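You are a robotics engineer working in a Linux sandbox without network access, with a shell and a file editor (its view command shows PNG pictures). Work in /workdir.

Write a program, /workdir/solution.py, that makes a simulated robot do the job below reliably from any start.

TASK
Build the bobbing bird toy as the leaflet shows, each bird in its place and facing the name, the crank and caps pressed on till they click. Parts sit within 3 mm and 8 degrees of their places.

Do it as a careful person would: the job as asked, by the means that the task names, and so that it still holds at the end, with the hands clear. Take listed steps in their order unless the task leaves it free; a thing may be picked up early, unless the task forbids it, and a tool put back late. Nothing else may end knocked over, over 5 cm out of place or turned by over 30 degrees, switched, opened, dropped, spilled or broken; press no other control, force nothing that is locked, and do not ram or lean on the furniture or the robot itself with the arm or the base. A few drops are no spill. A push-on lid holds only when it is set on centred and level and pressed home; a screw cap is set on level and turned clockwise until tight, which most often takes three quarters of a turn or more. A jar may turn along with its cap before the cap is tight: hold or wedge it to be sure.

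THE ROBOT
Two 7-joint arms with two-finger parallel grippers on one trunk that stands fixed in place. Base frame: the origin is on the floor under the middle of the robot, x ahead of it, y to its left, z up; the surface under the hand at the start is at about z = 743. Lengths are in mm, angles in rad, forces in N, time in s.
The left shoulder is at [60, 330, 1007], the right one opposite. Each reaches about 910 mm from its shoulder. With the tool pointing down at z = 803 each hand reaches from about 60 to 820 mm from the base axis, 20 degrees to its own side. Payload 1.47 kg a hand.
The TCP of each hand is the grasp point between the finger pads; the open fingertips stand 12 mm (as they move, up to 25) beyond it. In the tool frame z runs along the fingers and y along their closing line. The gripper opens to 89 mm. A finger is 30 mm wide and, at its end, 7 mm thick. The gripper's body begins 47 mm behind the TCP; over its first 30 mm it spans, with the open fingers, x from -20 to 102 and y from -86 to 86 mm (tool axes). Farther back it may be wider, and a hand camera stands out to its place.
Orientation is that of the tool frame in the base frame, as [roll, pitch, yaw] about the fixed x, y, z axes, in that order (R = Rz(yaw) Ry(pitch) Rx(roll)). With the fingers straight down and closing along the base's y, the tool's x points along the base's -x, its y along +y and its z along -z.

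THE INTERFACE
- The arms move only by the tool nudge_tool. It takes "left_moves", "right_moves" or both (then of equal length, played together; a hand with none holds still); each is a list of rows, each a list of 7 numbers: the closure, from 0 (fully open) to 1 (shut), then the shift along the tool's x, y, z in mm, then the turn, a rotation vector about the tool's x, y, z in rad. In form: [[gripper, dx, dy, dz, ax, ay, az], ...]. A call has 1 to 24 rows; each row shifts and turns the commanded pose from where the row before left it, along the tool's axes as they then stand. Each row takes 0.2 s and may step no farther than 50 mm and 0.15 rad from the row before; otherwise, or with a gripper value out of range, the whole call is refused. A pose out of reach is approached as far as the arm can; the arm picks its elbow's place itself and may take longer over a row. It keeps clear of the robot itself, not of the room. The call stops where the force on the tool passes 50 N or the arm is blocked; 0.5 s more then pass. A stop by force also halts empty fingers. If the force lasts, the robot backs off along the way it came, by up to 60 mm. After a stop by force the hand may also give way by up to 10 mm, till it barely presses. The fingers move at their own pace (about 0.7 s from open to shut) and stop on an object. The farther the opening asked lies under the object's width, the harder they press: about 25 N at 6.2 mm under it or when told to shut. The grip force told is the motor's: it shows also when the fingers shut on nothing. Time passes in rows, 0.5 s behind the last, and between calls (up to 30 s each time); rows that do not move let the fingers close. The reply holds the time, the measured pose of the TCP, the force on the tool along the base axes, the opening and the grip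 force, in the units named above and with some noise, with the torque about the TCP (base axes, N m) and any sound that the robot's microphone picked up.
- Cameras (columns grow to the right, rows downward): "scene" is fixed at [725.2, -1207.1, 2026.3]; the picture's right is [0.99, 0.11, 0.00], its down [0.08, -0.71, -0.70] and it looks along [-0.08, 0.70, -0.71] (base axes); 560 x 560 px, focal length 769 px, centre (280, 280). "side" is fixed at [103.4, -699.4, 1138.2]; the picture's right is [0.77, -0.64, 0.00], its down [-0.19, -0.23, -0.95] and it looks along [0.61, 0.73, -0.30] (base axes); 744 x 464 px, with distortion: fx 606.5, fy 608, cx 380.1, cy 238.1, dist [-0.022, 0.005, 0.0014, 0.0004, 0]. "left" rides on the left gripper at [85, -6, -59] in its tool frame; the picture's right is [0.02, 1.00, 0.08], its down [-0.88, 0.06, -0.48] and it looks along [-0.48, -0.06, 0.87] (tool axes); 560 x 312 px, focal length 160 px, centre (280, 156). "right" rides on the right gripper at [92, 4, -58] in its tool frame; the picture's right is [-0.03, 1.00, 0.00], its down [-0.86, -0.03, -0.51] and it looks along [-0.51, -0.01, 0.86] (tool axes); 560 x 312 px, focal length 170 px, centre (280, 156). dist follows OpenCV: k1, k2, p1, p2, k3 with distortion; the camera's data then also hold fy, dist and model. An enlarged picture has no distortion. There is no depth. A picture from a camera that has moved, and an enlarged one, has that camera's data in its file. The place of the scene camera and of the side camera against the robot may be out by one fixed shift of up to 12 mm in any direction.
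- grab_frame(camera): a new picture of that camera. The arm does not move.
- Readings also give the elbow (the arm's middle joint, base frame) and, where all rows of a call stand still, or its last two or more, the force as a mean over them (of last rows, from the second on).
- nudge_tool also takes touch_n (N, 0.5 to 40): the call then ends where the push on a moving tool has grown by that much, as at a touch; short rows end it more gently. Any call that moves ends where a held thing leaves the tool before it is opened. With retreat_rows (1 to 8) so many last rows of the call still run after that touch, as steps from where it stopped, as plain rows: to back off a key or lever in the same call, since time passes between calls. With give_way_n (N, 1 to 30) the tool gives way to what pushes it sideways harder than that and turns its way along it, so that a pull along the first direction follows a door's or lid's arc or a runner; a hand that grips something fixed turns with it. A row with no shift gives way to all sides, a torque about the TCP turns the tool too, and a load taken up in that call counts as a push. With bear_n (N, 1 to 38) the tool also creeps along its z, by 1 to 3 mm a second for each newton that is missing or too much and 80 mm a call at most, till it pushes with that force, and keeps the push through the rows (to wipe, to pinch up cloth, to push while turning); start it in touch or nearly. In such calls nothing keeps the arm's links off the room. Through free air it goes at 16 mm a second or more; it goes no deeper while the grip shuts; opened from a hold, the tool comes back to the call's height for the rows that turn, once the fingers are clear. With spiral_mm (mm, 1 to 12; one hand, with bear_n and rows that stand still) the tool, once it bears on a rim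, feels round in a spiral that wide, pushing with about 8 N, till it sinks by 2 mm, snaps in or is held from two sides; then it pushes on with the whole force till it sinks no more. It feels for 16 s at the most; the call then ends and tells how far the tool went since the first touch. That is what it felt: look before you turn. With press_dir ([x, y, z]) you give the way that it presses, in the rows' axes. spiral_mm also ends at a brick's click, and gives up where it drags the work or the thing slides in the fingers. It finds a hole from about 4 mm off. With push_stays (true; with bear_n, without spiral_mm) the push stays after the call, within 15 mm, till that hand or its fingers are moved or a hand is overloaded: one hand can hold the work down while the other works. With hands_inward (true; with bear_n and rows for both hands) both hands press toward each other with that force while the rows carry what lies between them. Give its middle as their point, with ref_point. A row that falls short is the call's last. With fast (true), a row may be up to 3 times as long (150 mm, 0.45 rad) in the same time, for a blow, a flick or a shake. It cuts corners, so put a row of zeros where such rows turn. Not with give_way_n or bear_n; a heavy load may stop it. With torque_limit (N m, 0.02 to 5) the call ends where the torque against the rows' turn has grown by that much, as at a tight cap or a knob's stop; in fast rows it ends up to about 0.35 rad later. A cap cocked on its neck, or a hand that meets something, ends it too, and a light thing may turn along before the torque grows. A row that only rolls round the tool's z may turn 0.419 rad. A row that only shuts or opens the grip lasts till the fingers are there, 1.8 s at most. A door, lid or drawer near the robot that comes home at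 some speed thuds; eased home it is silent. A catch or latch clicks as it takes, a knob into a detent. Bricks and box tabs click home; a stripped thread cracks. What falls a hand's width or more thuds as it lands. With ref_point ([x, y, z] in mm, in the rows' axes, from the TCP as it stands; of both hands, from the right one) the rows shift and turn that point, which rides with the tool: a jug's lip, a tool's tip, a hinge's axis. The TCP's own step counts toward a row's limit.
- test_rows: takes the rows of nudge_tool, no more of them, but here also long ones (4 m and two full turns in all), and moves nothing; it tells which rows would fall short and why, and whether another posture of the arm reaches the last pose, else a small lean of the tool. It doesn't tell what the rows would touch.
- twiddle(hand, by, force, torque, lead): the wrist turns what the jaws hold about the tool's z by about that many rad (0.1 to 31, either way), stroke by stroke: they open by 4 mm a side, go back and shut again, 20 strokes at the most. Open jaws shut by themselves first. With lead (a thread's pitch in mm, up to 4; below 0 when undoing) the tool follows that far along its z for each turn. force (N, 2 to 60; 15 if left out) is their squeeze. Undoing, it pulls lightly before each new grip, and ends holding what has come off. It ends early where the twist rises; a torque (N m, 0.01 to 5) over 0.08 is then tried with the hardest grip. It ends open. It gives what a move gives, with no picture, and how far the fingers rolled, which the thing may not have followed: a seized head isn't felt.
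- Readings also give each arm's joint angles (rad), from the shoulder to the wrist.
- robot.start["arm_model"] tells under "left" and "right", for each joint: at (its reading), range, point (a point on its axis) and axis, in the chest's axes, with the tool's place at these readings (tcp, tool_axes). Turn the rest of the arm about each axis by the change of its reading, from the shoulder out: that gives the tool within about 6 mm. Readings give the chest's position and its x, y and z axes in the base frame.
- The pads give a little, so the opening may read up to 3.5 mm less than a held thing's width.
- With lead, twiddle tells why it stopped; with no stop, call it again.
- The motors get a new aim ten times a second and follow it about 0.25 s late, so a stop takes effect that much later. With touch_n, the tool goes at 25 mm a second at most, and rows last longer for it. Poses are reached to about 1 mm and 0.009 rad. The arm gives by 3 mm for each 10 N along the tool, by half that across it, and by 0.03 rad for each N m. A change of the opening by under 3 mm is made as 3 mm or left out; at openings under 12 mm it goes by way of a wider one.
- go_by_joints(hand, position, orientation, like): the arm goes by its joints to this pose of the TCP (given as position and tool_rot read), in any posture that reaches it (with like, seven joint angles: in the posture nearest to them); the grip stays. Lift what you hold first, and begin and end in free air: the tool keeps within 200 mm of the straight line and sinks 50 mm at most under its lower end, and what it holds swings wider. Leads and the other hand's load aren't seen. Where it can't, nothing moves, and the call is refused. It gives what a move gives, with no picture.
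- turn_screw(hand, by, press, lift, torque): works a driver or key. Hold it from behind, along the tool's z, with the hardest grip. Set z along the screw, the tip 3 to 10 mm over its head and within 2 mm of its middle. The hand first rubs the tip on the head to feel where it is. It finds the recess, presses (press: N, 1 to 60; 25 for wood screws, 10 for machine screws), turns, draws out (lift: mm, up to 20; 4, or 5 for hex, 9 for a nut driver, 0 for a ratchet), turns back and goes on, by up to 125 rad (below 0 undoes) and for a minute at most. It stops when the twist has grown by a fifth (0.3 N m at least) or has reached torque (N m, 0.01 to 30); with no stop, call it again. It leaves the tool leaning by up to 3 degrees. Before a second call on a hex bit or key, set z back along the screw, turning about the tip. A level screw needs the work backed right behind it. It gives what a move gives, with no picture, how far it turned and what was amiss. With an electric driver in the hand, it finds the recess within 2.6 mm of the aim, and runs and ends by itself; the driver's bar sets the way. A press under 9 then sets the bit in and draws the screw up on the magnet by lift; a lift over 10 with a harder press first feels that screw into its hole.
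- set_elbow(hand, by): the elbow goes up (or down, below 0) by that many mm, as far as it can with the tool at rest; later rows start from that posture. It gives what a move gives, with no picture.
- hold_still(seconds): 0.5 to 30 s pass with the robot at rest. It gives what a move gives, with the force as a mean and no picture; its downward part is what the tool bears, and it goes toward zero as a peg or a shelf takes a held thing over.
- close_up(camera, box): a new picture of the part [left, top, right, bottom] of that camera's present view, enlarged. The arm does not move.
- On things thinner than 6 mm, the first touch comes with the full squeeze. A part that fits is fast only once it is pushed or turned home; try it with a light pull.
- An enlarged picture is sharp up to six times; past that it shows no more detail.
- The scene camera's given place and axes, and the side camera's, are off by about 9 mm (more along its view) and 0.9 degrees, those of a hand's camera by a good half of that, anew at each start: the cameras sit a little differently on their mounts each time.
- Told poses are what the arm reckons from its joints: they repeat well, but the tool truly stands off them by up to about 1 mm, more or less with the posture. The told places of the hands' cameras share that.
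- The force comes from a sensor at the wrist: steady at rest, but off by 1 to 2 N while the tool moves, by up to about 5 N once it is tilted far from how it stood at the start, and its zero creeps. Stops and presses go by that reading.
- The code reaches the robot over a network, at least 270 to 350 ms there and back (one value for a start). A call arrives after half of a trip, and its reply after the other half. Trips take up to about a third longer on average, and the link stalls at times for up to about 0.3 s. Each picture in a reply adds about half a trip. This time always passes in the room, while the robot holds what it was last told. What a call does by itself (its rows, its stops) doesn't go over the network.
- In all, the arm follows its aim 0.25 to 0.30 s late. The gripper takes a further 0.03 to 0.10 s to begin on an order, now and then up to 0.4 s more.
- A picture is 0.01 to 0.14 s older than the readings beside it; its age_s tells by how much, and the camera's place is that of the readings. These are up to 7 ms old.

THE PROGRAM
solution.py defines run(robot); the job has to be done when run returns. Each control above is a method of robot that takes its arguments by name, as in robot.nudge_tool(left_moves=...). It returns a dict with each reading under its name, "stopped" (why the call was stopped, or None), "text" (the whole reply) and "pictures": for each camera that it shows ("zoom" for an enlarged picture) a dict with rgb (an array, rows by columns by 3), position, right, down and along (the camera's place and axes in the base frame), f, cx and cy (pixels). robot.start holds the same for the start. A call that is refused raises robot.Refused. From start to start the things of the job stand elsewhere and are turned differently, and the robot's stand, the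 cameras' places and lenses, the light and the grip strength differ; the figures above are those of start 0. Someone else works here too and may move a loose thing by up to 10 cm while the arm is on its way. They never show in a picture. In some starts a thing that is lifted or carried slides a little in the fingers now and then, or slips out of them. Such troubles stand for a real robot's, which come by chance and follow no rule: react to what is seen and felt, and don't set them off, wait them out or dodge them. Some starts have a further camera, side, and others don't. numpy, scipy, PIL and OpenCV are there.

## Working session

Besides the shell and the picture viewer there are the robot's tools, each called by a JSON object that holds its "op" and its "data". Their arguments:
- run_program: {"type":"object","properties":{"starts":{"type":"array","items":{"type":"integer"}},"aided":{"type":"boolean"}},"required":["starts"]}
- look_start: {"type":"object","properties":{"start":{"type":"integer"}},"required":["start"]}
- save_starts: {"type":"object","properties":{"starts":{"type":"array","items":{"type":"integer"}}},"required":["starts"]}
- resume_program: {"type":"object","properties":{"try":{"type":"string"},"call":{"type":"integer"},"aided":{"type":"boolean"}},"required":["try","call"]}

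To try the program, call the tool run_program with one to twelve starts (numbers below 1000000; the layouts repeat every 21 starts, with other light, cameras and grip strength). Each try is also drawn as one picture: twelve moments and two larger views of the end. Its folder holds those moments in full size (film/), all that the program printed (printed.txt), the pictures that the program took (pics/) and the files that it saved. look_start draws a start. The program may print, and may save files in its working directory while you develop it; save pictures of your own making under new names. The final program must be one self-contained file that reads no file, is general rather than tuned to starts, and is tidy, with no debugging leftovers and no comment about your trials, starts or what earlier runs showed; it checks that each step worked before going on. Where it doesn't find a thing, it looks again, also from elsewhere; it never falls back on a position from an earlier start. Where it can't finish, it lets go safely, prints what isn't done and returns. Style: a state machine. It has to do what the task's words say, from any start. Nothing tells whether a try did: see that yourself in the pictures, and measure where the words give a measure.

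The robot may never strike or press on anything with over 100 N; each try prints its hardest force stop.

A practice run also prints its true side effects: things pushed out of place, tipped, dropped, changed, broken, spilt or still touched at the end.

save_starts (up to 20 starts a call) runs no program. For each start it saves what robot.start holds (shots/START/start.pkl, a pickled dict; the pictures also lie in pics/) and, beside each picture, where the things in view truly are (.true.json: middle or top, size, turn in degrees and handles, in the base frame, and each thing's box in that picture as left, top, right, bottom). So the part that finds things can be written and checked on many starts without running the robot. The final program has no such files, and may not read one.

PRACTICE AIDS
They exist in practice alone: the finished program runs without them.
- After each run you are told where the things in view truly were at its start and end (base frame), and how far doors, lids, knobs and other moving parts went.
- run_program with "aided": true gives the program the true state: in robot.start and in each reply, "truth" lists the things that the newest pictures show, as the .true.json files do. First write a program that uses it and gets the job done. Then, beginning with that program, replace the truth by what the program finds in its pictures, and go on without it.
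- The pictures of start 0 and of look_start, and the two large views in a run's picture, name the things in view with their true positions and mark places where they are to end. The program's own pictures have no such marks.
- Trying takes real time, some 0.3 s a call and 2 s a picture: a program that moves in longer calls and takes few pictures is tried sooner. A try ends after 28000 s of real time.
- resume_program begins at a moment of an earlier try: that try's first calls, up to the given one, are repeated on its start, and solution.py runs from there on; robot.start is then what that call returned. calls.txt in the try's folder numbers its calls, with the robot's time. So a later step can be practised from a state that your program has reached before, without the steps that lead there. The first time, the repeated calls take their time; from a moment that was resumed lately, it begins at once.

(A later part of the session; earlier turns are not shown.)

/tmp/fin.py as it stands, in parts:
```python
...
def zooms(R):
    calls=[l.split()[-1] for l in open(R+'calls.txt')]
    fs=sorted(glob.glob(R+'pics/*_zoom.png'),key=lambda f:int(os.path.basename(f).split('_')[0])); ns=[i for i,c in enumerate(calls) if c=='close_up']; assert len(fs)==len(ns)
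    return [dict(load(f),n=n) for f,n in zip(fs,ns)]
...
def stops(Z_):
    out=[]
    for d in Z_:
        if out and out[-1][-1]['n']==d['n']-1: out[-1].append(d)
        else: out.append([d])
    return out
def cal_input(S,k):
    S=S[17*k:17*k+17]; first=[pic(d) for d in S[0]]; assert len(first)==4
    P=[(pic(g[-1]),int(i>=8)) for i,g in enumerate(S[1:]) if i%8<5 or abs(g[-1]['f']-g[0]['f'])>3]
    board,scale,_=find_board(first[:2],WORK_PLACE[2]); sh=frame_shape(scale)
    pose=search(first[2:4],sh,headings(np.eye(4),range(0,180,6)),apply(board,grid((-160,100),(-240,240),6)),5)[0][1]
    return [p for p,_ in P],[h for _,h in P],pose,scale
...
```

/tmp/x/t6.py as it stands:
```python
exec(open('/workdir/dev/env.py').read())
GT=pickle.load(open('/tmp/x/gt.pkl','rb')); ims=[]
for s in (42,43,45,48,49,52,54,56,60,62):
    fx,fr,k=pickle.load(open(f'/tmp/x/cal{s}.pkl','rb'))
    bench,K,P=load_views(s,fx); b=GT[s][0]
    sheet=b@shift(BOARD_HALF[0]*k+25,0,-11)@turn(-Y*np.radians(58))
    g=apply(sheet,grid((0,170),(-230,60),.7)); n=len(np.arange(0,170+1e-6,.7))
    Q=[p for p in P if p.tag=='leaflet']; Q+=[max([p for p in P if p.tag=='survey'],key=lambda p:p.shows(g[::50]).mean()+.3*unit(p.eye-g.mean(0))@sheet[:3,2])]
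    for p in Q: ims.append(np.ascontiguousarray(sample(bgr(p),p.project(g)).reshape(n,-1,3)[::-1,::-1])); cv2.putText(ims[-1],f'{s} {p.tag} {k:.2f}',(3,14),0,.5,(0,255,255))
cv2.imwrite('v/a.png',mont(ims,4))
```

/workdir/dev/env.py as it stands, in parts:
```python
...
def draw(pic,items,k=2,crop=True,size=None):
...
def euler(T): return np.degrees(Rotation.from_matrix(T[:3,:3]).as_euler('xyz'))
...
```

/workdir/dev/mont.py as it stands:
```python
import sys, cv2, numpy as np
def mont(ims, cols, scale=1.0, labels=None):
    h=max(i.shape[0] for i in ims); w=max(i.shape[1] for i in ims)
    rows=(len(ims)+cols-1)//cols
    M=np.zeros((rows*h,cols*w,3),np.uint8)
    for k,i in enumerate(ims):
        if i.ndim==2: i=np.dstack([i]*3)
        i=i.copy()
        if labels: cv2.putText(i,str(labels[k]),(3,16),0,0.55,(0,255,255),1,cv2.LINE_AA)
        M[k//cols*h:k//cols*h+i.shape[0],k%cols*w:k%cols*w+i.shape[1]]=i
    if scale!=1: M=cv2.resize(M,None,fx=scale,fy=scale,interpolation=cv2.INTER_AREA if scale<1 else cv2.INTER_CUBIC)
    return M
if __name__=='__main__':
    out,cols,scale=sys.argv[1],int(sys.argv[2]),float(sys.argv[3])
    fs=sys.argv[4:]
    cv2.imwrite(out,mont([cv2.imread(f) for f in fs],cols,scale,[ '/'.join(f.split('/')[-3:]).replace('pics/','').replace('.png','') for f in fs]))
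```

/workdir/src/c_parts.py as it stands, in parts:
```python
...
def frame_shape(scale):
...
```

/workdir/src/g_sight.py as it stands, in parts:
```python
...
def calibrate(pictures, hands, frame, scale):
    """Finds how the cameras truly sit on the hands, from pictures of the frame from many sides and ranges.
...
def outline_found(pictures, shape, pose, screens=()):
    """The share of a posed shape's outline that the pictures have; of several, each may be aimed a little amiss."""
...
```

```bash
cd /workdir && grep -v "^  \[" runs/028_start181/log.txt | grep -v "== " | cut -c1-200 | head -48; python dev/mont.py /tmp/a.png 6 0.55 $(ls runs/028_start181/s0[0-8]*.jpg | head -30)
```

```text
[12] refit frame 0.93 [-0.57 -0.67  0.  ] [ 0.    0.   -0.24]
[50] found green bird 0.79 [ 589.49 -203.22  772.31] [ 0.89  0.44 -0.08] [-0.15  0.12 -0.98]
[50] hold green bird 14.8 False left [   0.18   -0.97   -0.15    0.77    0.23   -0.6   581.48 -207.96  809.45] [ -0.5   -0.87   0.   637.23 282.81 771.74]
[52] wide right [ 430.   -438.38 1109.67]
[56] refit green bird 0.98 [ 1.1   0.37 -0.  ] [-0.   -0.   -0.03]
[57] grasp [-0.3   0.36  0.27]
[60] in hand green bird 0.98 -0.2 [-0.09 -0.08  0.57] [-0.16 -0.02 -0.56] 
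[65] in hand green bird 0.95 -0.6 [-1.34 -0.01  0.67] [-0.35  3.37 -0.68] SLID
[70] refit green bird 0.38 [10.33 17.3  -0.  ] [ 0.   -0.    3.29]
[70] TROUBLE the green bird isn't where it should be
[82] refit frame 0.93 [ 0.25  1.26 -0.  ] [ 0.    0.   -0.07]
[82] refit green bird 0.84 [  2.55   2.74 -12.18] [1.58 2.14 0.53]
[82] hold green bird 6.15 False left [  0.87  -0.49  -0.05   0.35   0.68  -0.64 621.5  247.24 777.97] False
[85] refit green bird 0.97 [ 0.07 -0.15 -0.  ] [ 0.   -0.   -0.04]
[86] grasp [ 0.14 -0.18 -0.39]
[89] in hand green bird 0.98 -0.09 [ 0.23 -0.01  0.93] [-0.6   0.77 -0.7 ] 
[89] vantage [-90.   0.   0.]
[94] in hand green bird 0.98 -0.09 [0.06 0.02 1.07] [-0.42  0.83 -0.55] 
[95] refit frame 0.96 [ 0.59 -0.54  0.16] [ 0.02 -0.01  0.07]
[96] refit rod 0.94 [-0.58 -0.32 -0.14] [ 0.25 -0.76 -0.18]
[96] host [-0.96 -0.44 -0.14]
[98] settle [0.37 0.28 0.  ] [ 1.73 -0.18 -0.95]
[99] settle [0.53 0.2  0.  ] [-0.22 -1.19 -0.18]
[100] settle [-0.27 -0.7  -0.  ] [-0.22 -1.19 -0.18]
[101] settle [0.43 0.4  0.  ] [-0.22 -1.19 -0.18]
[102] short green bird 0.27 [-0.38  0.09  0.27] MISS 0 1.5 left F [ 0.6 -0.6  0.3]
[102] seated green bird 0 [-0.38  0.09  0.27]
[106] refit frame 0.94 [ 0.25  0.03 -0.26] [-0.02  0.02 -0.08]
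[107] refit green bird 0.9 [-0.37  0.51 -0.85] [-0.52 -3.14  1.06]
[107] check green bird [-0.23 -1.92 -0.08]
[118] refit frame 0.9 [-1.16 -0.57  0.  ] [0.   0.   0.05]
[118] refit red bird 0.93 [-1.13 -0.63 -0.  ] [ 0.   -0.84 -0.94]
[118] final red bird [ 0.54 -0.82 -0.03] [ 0.84 -0.05 -0.94]
[118] refit white bird 0.91 [1.77 0.08 0.62] [-0.18  2.14  0.13]
[118] final white bird [0.06 0.88 0.72] [-2.14 -0.04  0.13]
[118] refit green bird 0.93 [0.02 0.16 0.31] [-0.17  0.86 -0.85]
[118] final green bird [-0.04 -0.98  0.17] [ 2.17 -0.81  0.31]
[118] refit frame 0.94 [ 0.1  -0.27 -0.46] [-0.02  0.04  0.  ]
[118] refit red bird 0.95 [0.01 0.02 0.25] [-0.07 -0.12 -0.03]
[118] refit white bird 0.93 [-0.01 -0.08 -0.19] [-0.25 -0.32 -0.07]
[118] refit green bird 0.95 [ 0.06 -0.05  0.08] [-0.21 -0.25 -0.11]
[118] refit frame 0.9 [-0.37  0.13  0.75] [-0.04 -0.15  0.  ]
[118] refit red bird 0.96 [ 0.25 -0.17 -0.23] [0.01 0.16 0.06]
[118] refit white bird 0.95 [ 0.29  0.26 -0.17] [0.69 0.52 0.06]
[118] refit green bird 0.94 [ 0.27  0.2  -0.13] [ 0.01  0.49 -0.02]
[118] refit frame 0.94 [0.44 0.59 0.07] [ 0.07  0.15 -0.  ]
[118] refit red bird 0.94 [-0.43  0.2   0.14] [ 0.41 -0.17 -0.2 ]
[118] refit white bird 0.88 [-0.48 -0.34 -0.05] [-0.52 -1.08 -0.63]
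```

View /workdir/runs/028_start181/film.png

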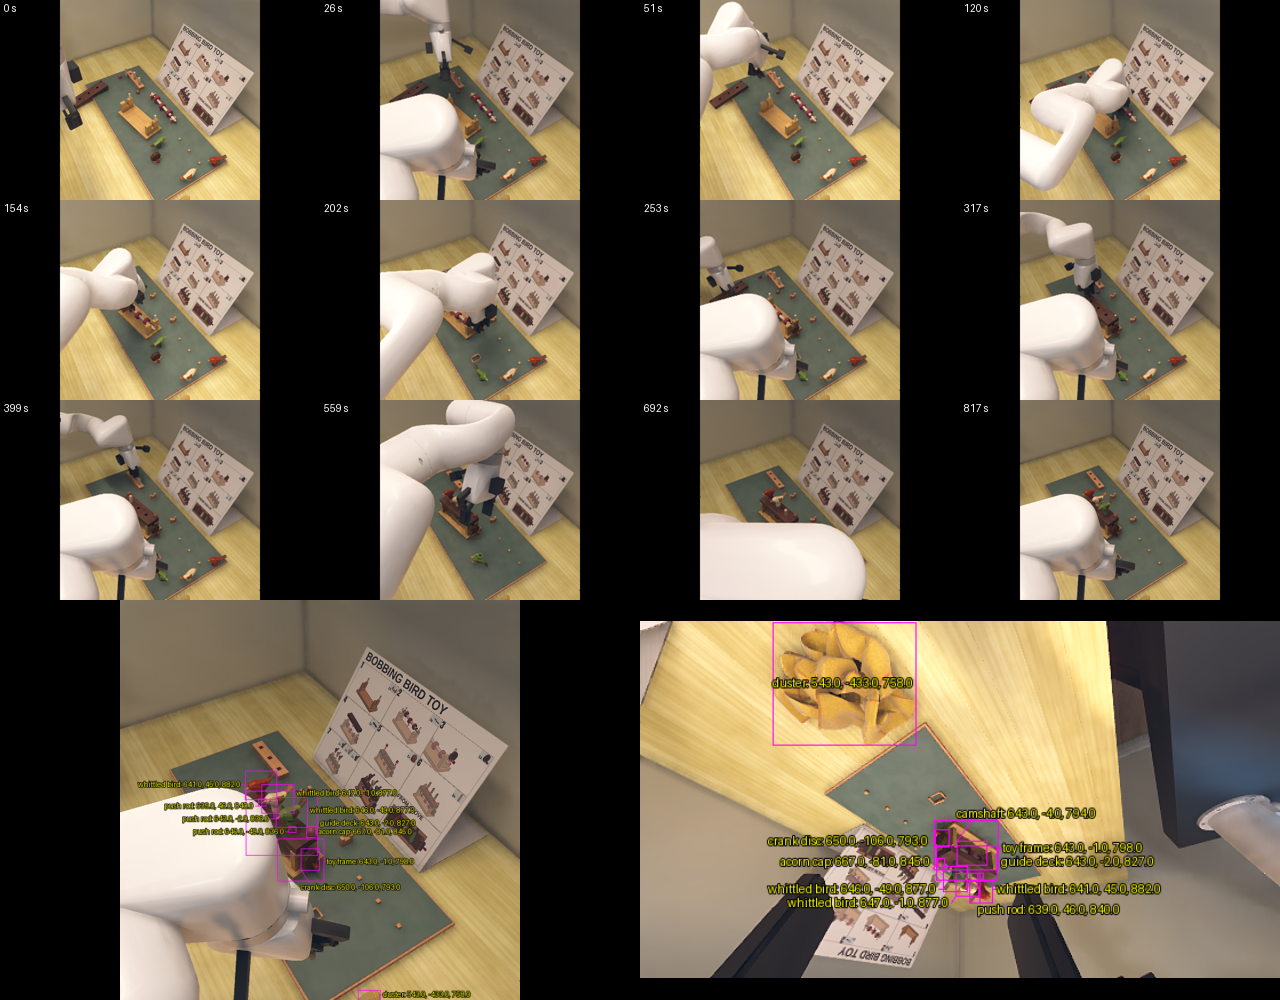

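```bash
cd /workdir && python dev/final.py && cat > /tmp/t16.py <<'E'
exec(open('/tmp/fin.py').read())
pad=lambda i:np.pad(i,((0,190-i.shape[0]),(0,220-i.shape[1]),(0,0))); rows=[]
for s in (184,180):
    S=stops(zooms(f'/workdir/runs/026_start{s}/'))
    for k in (0,1):
        P,Hs,pose0,scale=cal_input(S,k); fixes,pose,scale,found=calibrate(P,Hs,pose0,scale)
        print(s,k,'rough',pose0[:3,3],euler(pose0)[2],'fit',pose[:3,3],euler(pose)[2],'%.3f'%scale,found)
        if k==0: P0,H0=P,Hs
    for p,h in zip(P0,H0): p.pose=p.pose@fixes[h]
    sh=frame_shape(scale); print('  first pictures with second fit',np.array([outline_found([p],sh,pose) for p in P0]))
    ims=[pad(draw(p,[(sh,pose)],k=1,crop=False,size=(220,190))) for p in P0]; ims+=[0*ims[0]]*(16-len(ims)); rows+=[np.hstack(ims[:8]),np.hstack(ims[8:16])]
cv2.imwrite('/tmp/a.png',np.vstack(rows))
E
(PYTHONDONTWRITEBYTECODE=1 python dev/synth.py 0 10 0.9 0 > /tmp/synth.txt 2>&1 &); python /tmp/t16.py
```

```text
never read: ['_']
2330 lines
184 0 rough [716.35 -22.64 750.7 ] 24.000000000000004 fit [734.23 -10.71 746.28] 26.44814065201578 1.045 [0.1  0.09 0.09 0.05 0.06 0.07 0.09 0.1  0.1  0.09 0.07 0.09 0.09 0.07]
184 1 rough [604.33  32.85 753.2 ] 90.0 fit [617.1   51.58 743.69] -89.78340989553763 1.026 [0.92 0.89 0.92 0.94 0.81 0.93 0.9  0.94 0.9  0.94 0.93 0.85 0.9  0.91 0.82 0.91]
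  first pictures with second fit [0.96 0.76 0.88 0.8  0.76 0.78 0.8  0.73 0.96 0.91 0.87 0.89 0.88 0.91]
180 0 rough [659.42  23.71 753.93] 90.0 fit [652.19  11.04 761.41] 91.00653090695671 1.000 [0.9  0.97 0.78 0.89 0.94 0.94 0.93 0.9  0.9  0.93 0.88 0.11 0.15 0.1 ]
180 1 rough [647.9   66.71 755.26] 90.0 fit [647.92  62.49 761.7 ] 90.63338918954851 0.998 [0.88 0.94 0.94 0.8  0.91 0.93 0.91 0.7  0.91 0.79 0.9  0.93 0.73]
  first pictures with second fit [0.05 0.11 0.1  0.06 0.07 0.07 0.14 0.11 0.03 0.05 0.07 0.88 0.91 0.85]
```

View /tmp/a.png

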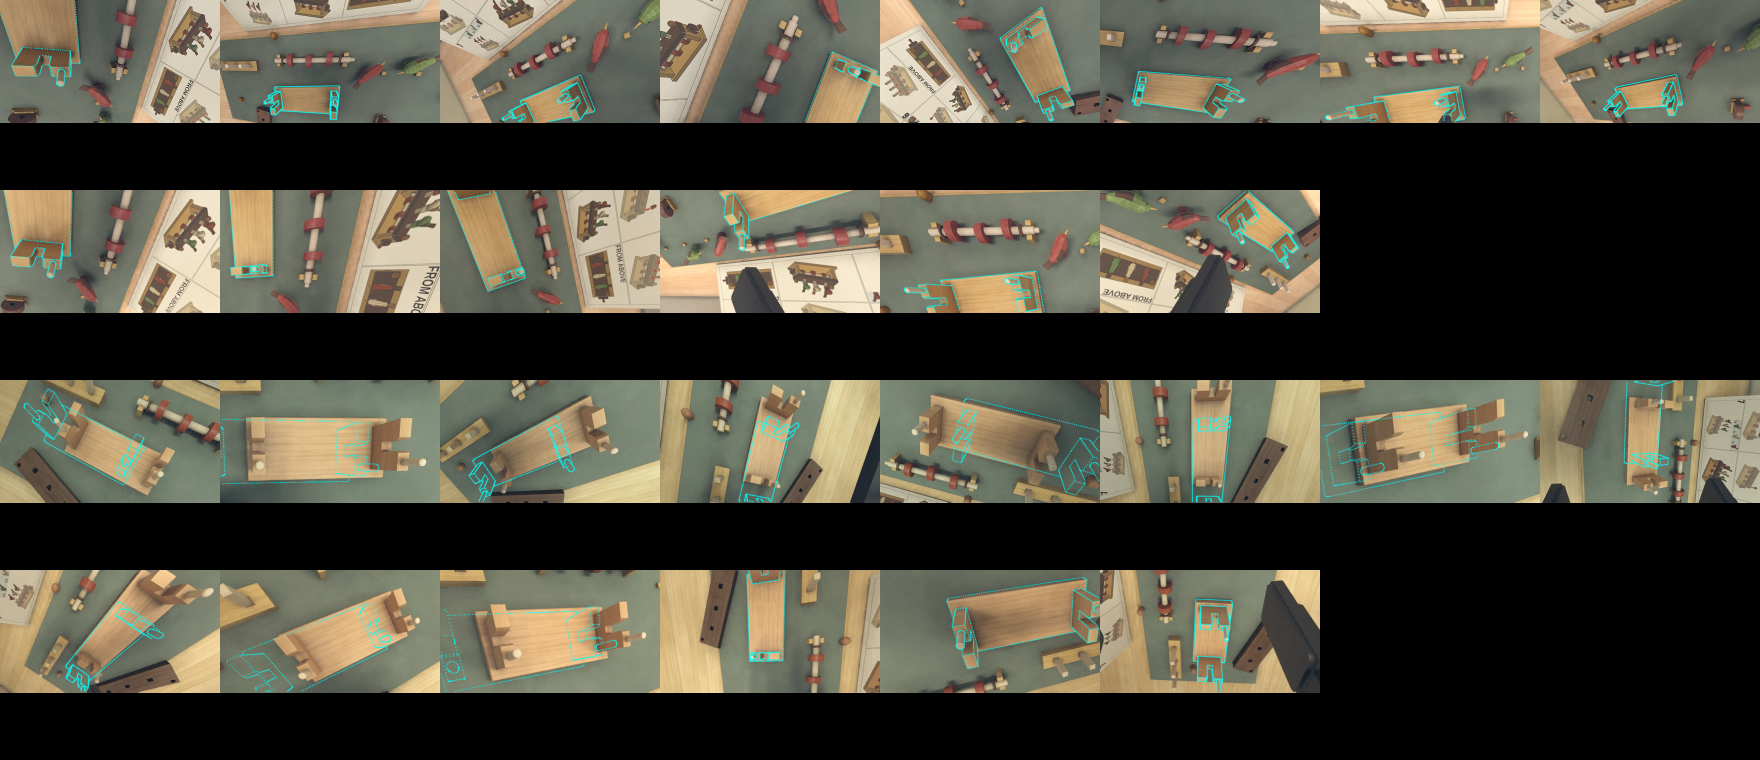

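```bash
cd /workdir && pgrep -af "python" | grep -v pgrep | cut -c1-100; cat /tmp/synth.txt; diff /tmp/solution_026.py solution.py
```

```text
0 [608. -83.] ok cam cra dec *cap(22s) cap *capv cap rod rod rod *gre gre *whi whi *red red 101s
1 [616. 144.] ok cam cra dec cap *capv cap rod rod rod *whi whi *grev gre *redv red 55s
2 [674. -72.] ok *cam cam *cra cra dec *cap cap *cap *cap cap rod rod rod *grev gre *red red *whi whi 70s
3 [673.  -1.] ok *cam cam *cra cra dec *cap cap *cap cap rod rod rod *whi *whi whi *red red *gre gre 75s
375c375
<             self.shape, self.paint, self.undersides = cap_shape(scale), "brown", [-Z, X, Z]
---
>             self.shape, self.paint, self.undersides = cap_shape(scale), "brown", [-Z, X, unit((0.65, 0, 0.76)), Z]
381c381
<             self.shape, self.paint, self.undersides = bird_shape(scale, paint), paint, [-Z, X, -X]
---
>             self.shape, self.paint, self.undersides = bird_shape(scale, paint), paint, [-Z, X, -X, Z]
1329c1329
<             ways = spins(Z, 2 if part.kind in ("cap", "camshaft") else 1, apply(rough, shape.centre)) @ rough
---
>             ways = spins(Z, 2 if part.kind in ("bird", "cap", "camshaft") else 1, apply(rough, shape.centre)) @ rough
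```

```bash
cd /workdir && python /tmp/t6.py new > /tmp/t6_new.txt 2>&1; cat /tmp/t6_new.txt /tmp/synth.txt
```

```text
Still running in the background as job /tmp/bash_jobs.1000/c8df74d7e0a5 (pid 20964).
```

```bash
cat /tmp/bash_jobs.1000/c8df74d7e0a5/stdout
```

```text
024_start159 lowest green bird 0.81 | false red bird 0.59 | leaflet 1.00 wrong 0.00 []
024_start160 lowest green bird 0.72 | false rod 0.58 | leaflet 0.98 wrong 0.00 ['green bird?']
024_start158 lowest rod 0.81 | false rod 0.57 | leaflet 0.99 wrong 0.00 []
024_start155 lowest rod 0.75 | false rod 0.70 | leaflet 1.00 wrong 0.11 []
024_start154 lowest camshaft 0.79 | false rod 0.55 | leaflet 0.99 wrong 0.00 []
024_start152 lowest green bird 0.85 | false rod 0.61 | leaflet 0.15 wrong 0.00 []
024_start151 lowest green bird 0.81 | false rod 0.53 | leaflet 0.48 wrong 0.00 []
024_start147 lowest green bird 0.80 | false deck 0.60 | leaflet 0.00 wrong 0.00 []
021_start145 lowest rod 0.80 | false red bird 0.55 | leaflet 1.00 wrong 0.05 []
021_start141 lowest rod 0.81 | false rod 0.55 | leaflet 0.98 wrong 0.00 []
021_start140 lowest rod 0.73 | false rod 0.60 | leaflet 0.97 wrong 0.00 []
021_start137 lowest camshaft 0.76 | false cap 0.62 | leaflet 1.00 wrong 0.00 []
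021_start136 lowest rod 0.81 | false camshaft 0.54 | leaflet 0.93 wrong 0.00 []
021_start132 lowest green bird 0.78 | false cap 0.66 | leaflet 1.00 wrong 0.01 ['deck?']
021_start129 lowest rod 0.80 | false rod 0.71 | leaflet 1.00 wrong 0.06 []
021_start128 lowest white bird 0.81 | false rod 0.57 | leaflet 0.00 wrong 0.00 []
017_start99 lowest rod 0.83 | false red bird 0.61 | leaflet 0.97 wrong 0.00 []
017_start97 lowest deck 0.80 | false rod 0.58 | leaflet 0.99 wrong 0.00 []
017_start95 lowest crank 0.82 | false rod 0.70 | leaflet 0.99 wrong 0.00 []
017_start94 lowest green bird 0.84 | false rod 0.61 | leaflet 0.73 wrong 0.04 []
017_start91 lowest green bird 0.81 | false camshaft 0.53 | leaflet 1.00 wrong 0.00 []
017_start89 lowest rod 0.80 | false red bird 0.58 | leaflet 0.97 wrong 0.00 []
017_start88 lowest rod 0.79 | false rod 0.57 | leaflet 1.00 wrong 0.00 []
017_start84 lowest rod 0.84 | false cap 0.66 | leaflet 0.75 wrong 0.09 []
017_start100 lowest deck 0.80 | false rod 0.80 | leaflet 0.96 wrong 0.00 []
016_start70 lowest camshaft 0.82 | false rod 0.63 | leaflet 0.99 wrong 0.00 []
016_start47 lowest rod 0.79 | false deck 0.52 | leaflet 0.00 wrong 0.07 []
016_start41 lowest deck 0.80 | false rod 0.56 | leaflet 0.99 wrong 0.07 []
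016_start40 lowest red bird 0.74 | false camshaft 0.53 | leaflet 1.00 wrong 0.01 []
016_start39 lowest rod 0.74 | false red bird 0.60 | leaflet 1.00 wrong 0.00 []
015_start38 lowest green bird 0.83 | false deck 0.51 | leaflet 1.00 wrong 0.03 []
015_start36 lowest rod 0.77 | false red bird 0.60 | leaflet 0.99 wrong 0.00 []
016_start37 lowest camshaft 0.83 | false rod 0.67 | leaflet 1.00 wrong 0.00 []
015_start34 lowest green bird 0.76 | false red bird 0.54 | leaflet 0.00 wrong 0.00 []
016_start32 lowest rod 0.82 | false rod 0.57 | leaflet 0.51 wrong 0.00 []
multiprocessing.pool.RemoteTraceback: 
"""
Traceback (most recent call last):
  File "/tmp/t6.py", line 12, in one
    n=[k[0] for k in ks if k[1]=='PLAN'][0]; m=[k[0] for k in ks if k[1]=='FIND_PARTS'][-1]; job=restore(R,n,'PLAN'); b=job.bench
                                               ~~~~~~~~~~~~~~~~~~~~~~~~~~~~~~~~~~~~~~~~^^^^
IndexError: list index out of range
"""

The above exception was the direct cause of the following exception:

Traceback (most recent call last):
  File "/tmp/t6.py", line 36, in <module>
    with Pool(2) as P: P.map(one,runs,1)
                       ~~~~~^^^^^^^^^^^^
IndexError: list index out of range
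0 [608. -83.] ok cam cra dec *cap(22s) cap *capv cap rod rod rod *gre gre *whi whi *red red 101s
1 [616. 144.] ok cam cra dec cap *capv cap rod rod rod *whi whi *grev gre *redv red 55s
2 [674. -72.] ok *cam cam *cra cra dec *cap cap *cap *cap cap rod rod rod *grev gre *red red *whi whi 70s
3 [673.  -1.] ok *cam cam *cra cra dec *cap cap *cap cap rod rod rod *whi *whi whi *red red *gre gre 75s
4 [688. -53.] ok *cam cam *cra cra dec cap *cap cap rod rod rod *whiv whi *grev *gre gre red 90s
5 [648.  24.] ok cam *cra cra dec *cap(26s) cap(19s) *cap(18s) *cap(17s) cap rod rod rod *red red gre *whi whi 133s
6 [636. -31.] ok cam *red(20s) cra dec *cap(23s) cap *capv *cap cap rod rod rod gre *red red *whi whi 123s
7 [671.  30.] ok *cam cam cra dec *cap(22s) cap *cap *cap *capv cap rod rod rod *red red *gre gre(15s) *whiv~ *whi(15s) whi 171s
8 [631. 126.] ok cam cra dec *cap(32s) cap(18s) *cap(18s) *cap(18s) cap rod rod rod *grev gre *whi *whiv whi *red red 145s
9 [656.  28.] ok cam cra dec *cap(25s) *cap(26s) *capv(22s) cap *cap *cap(16s) cap rod rod rod *red red *gre gre whi 162s
```

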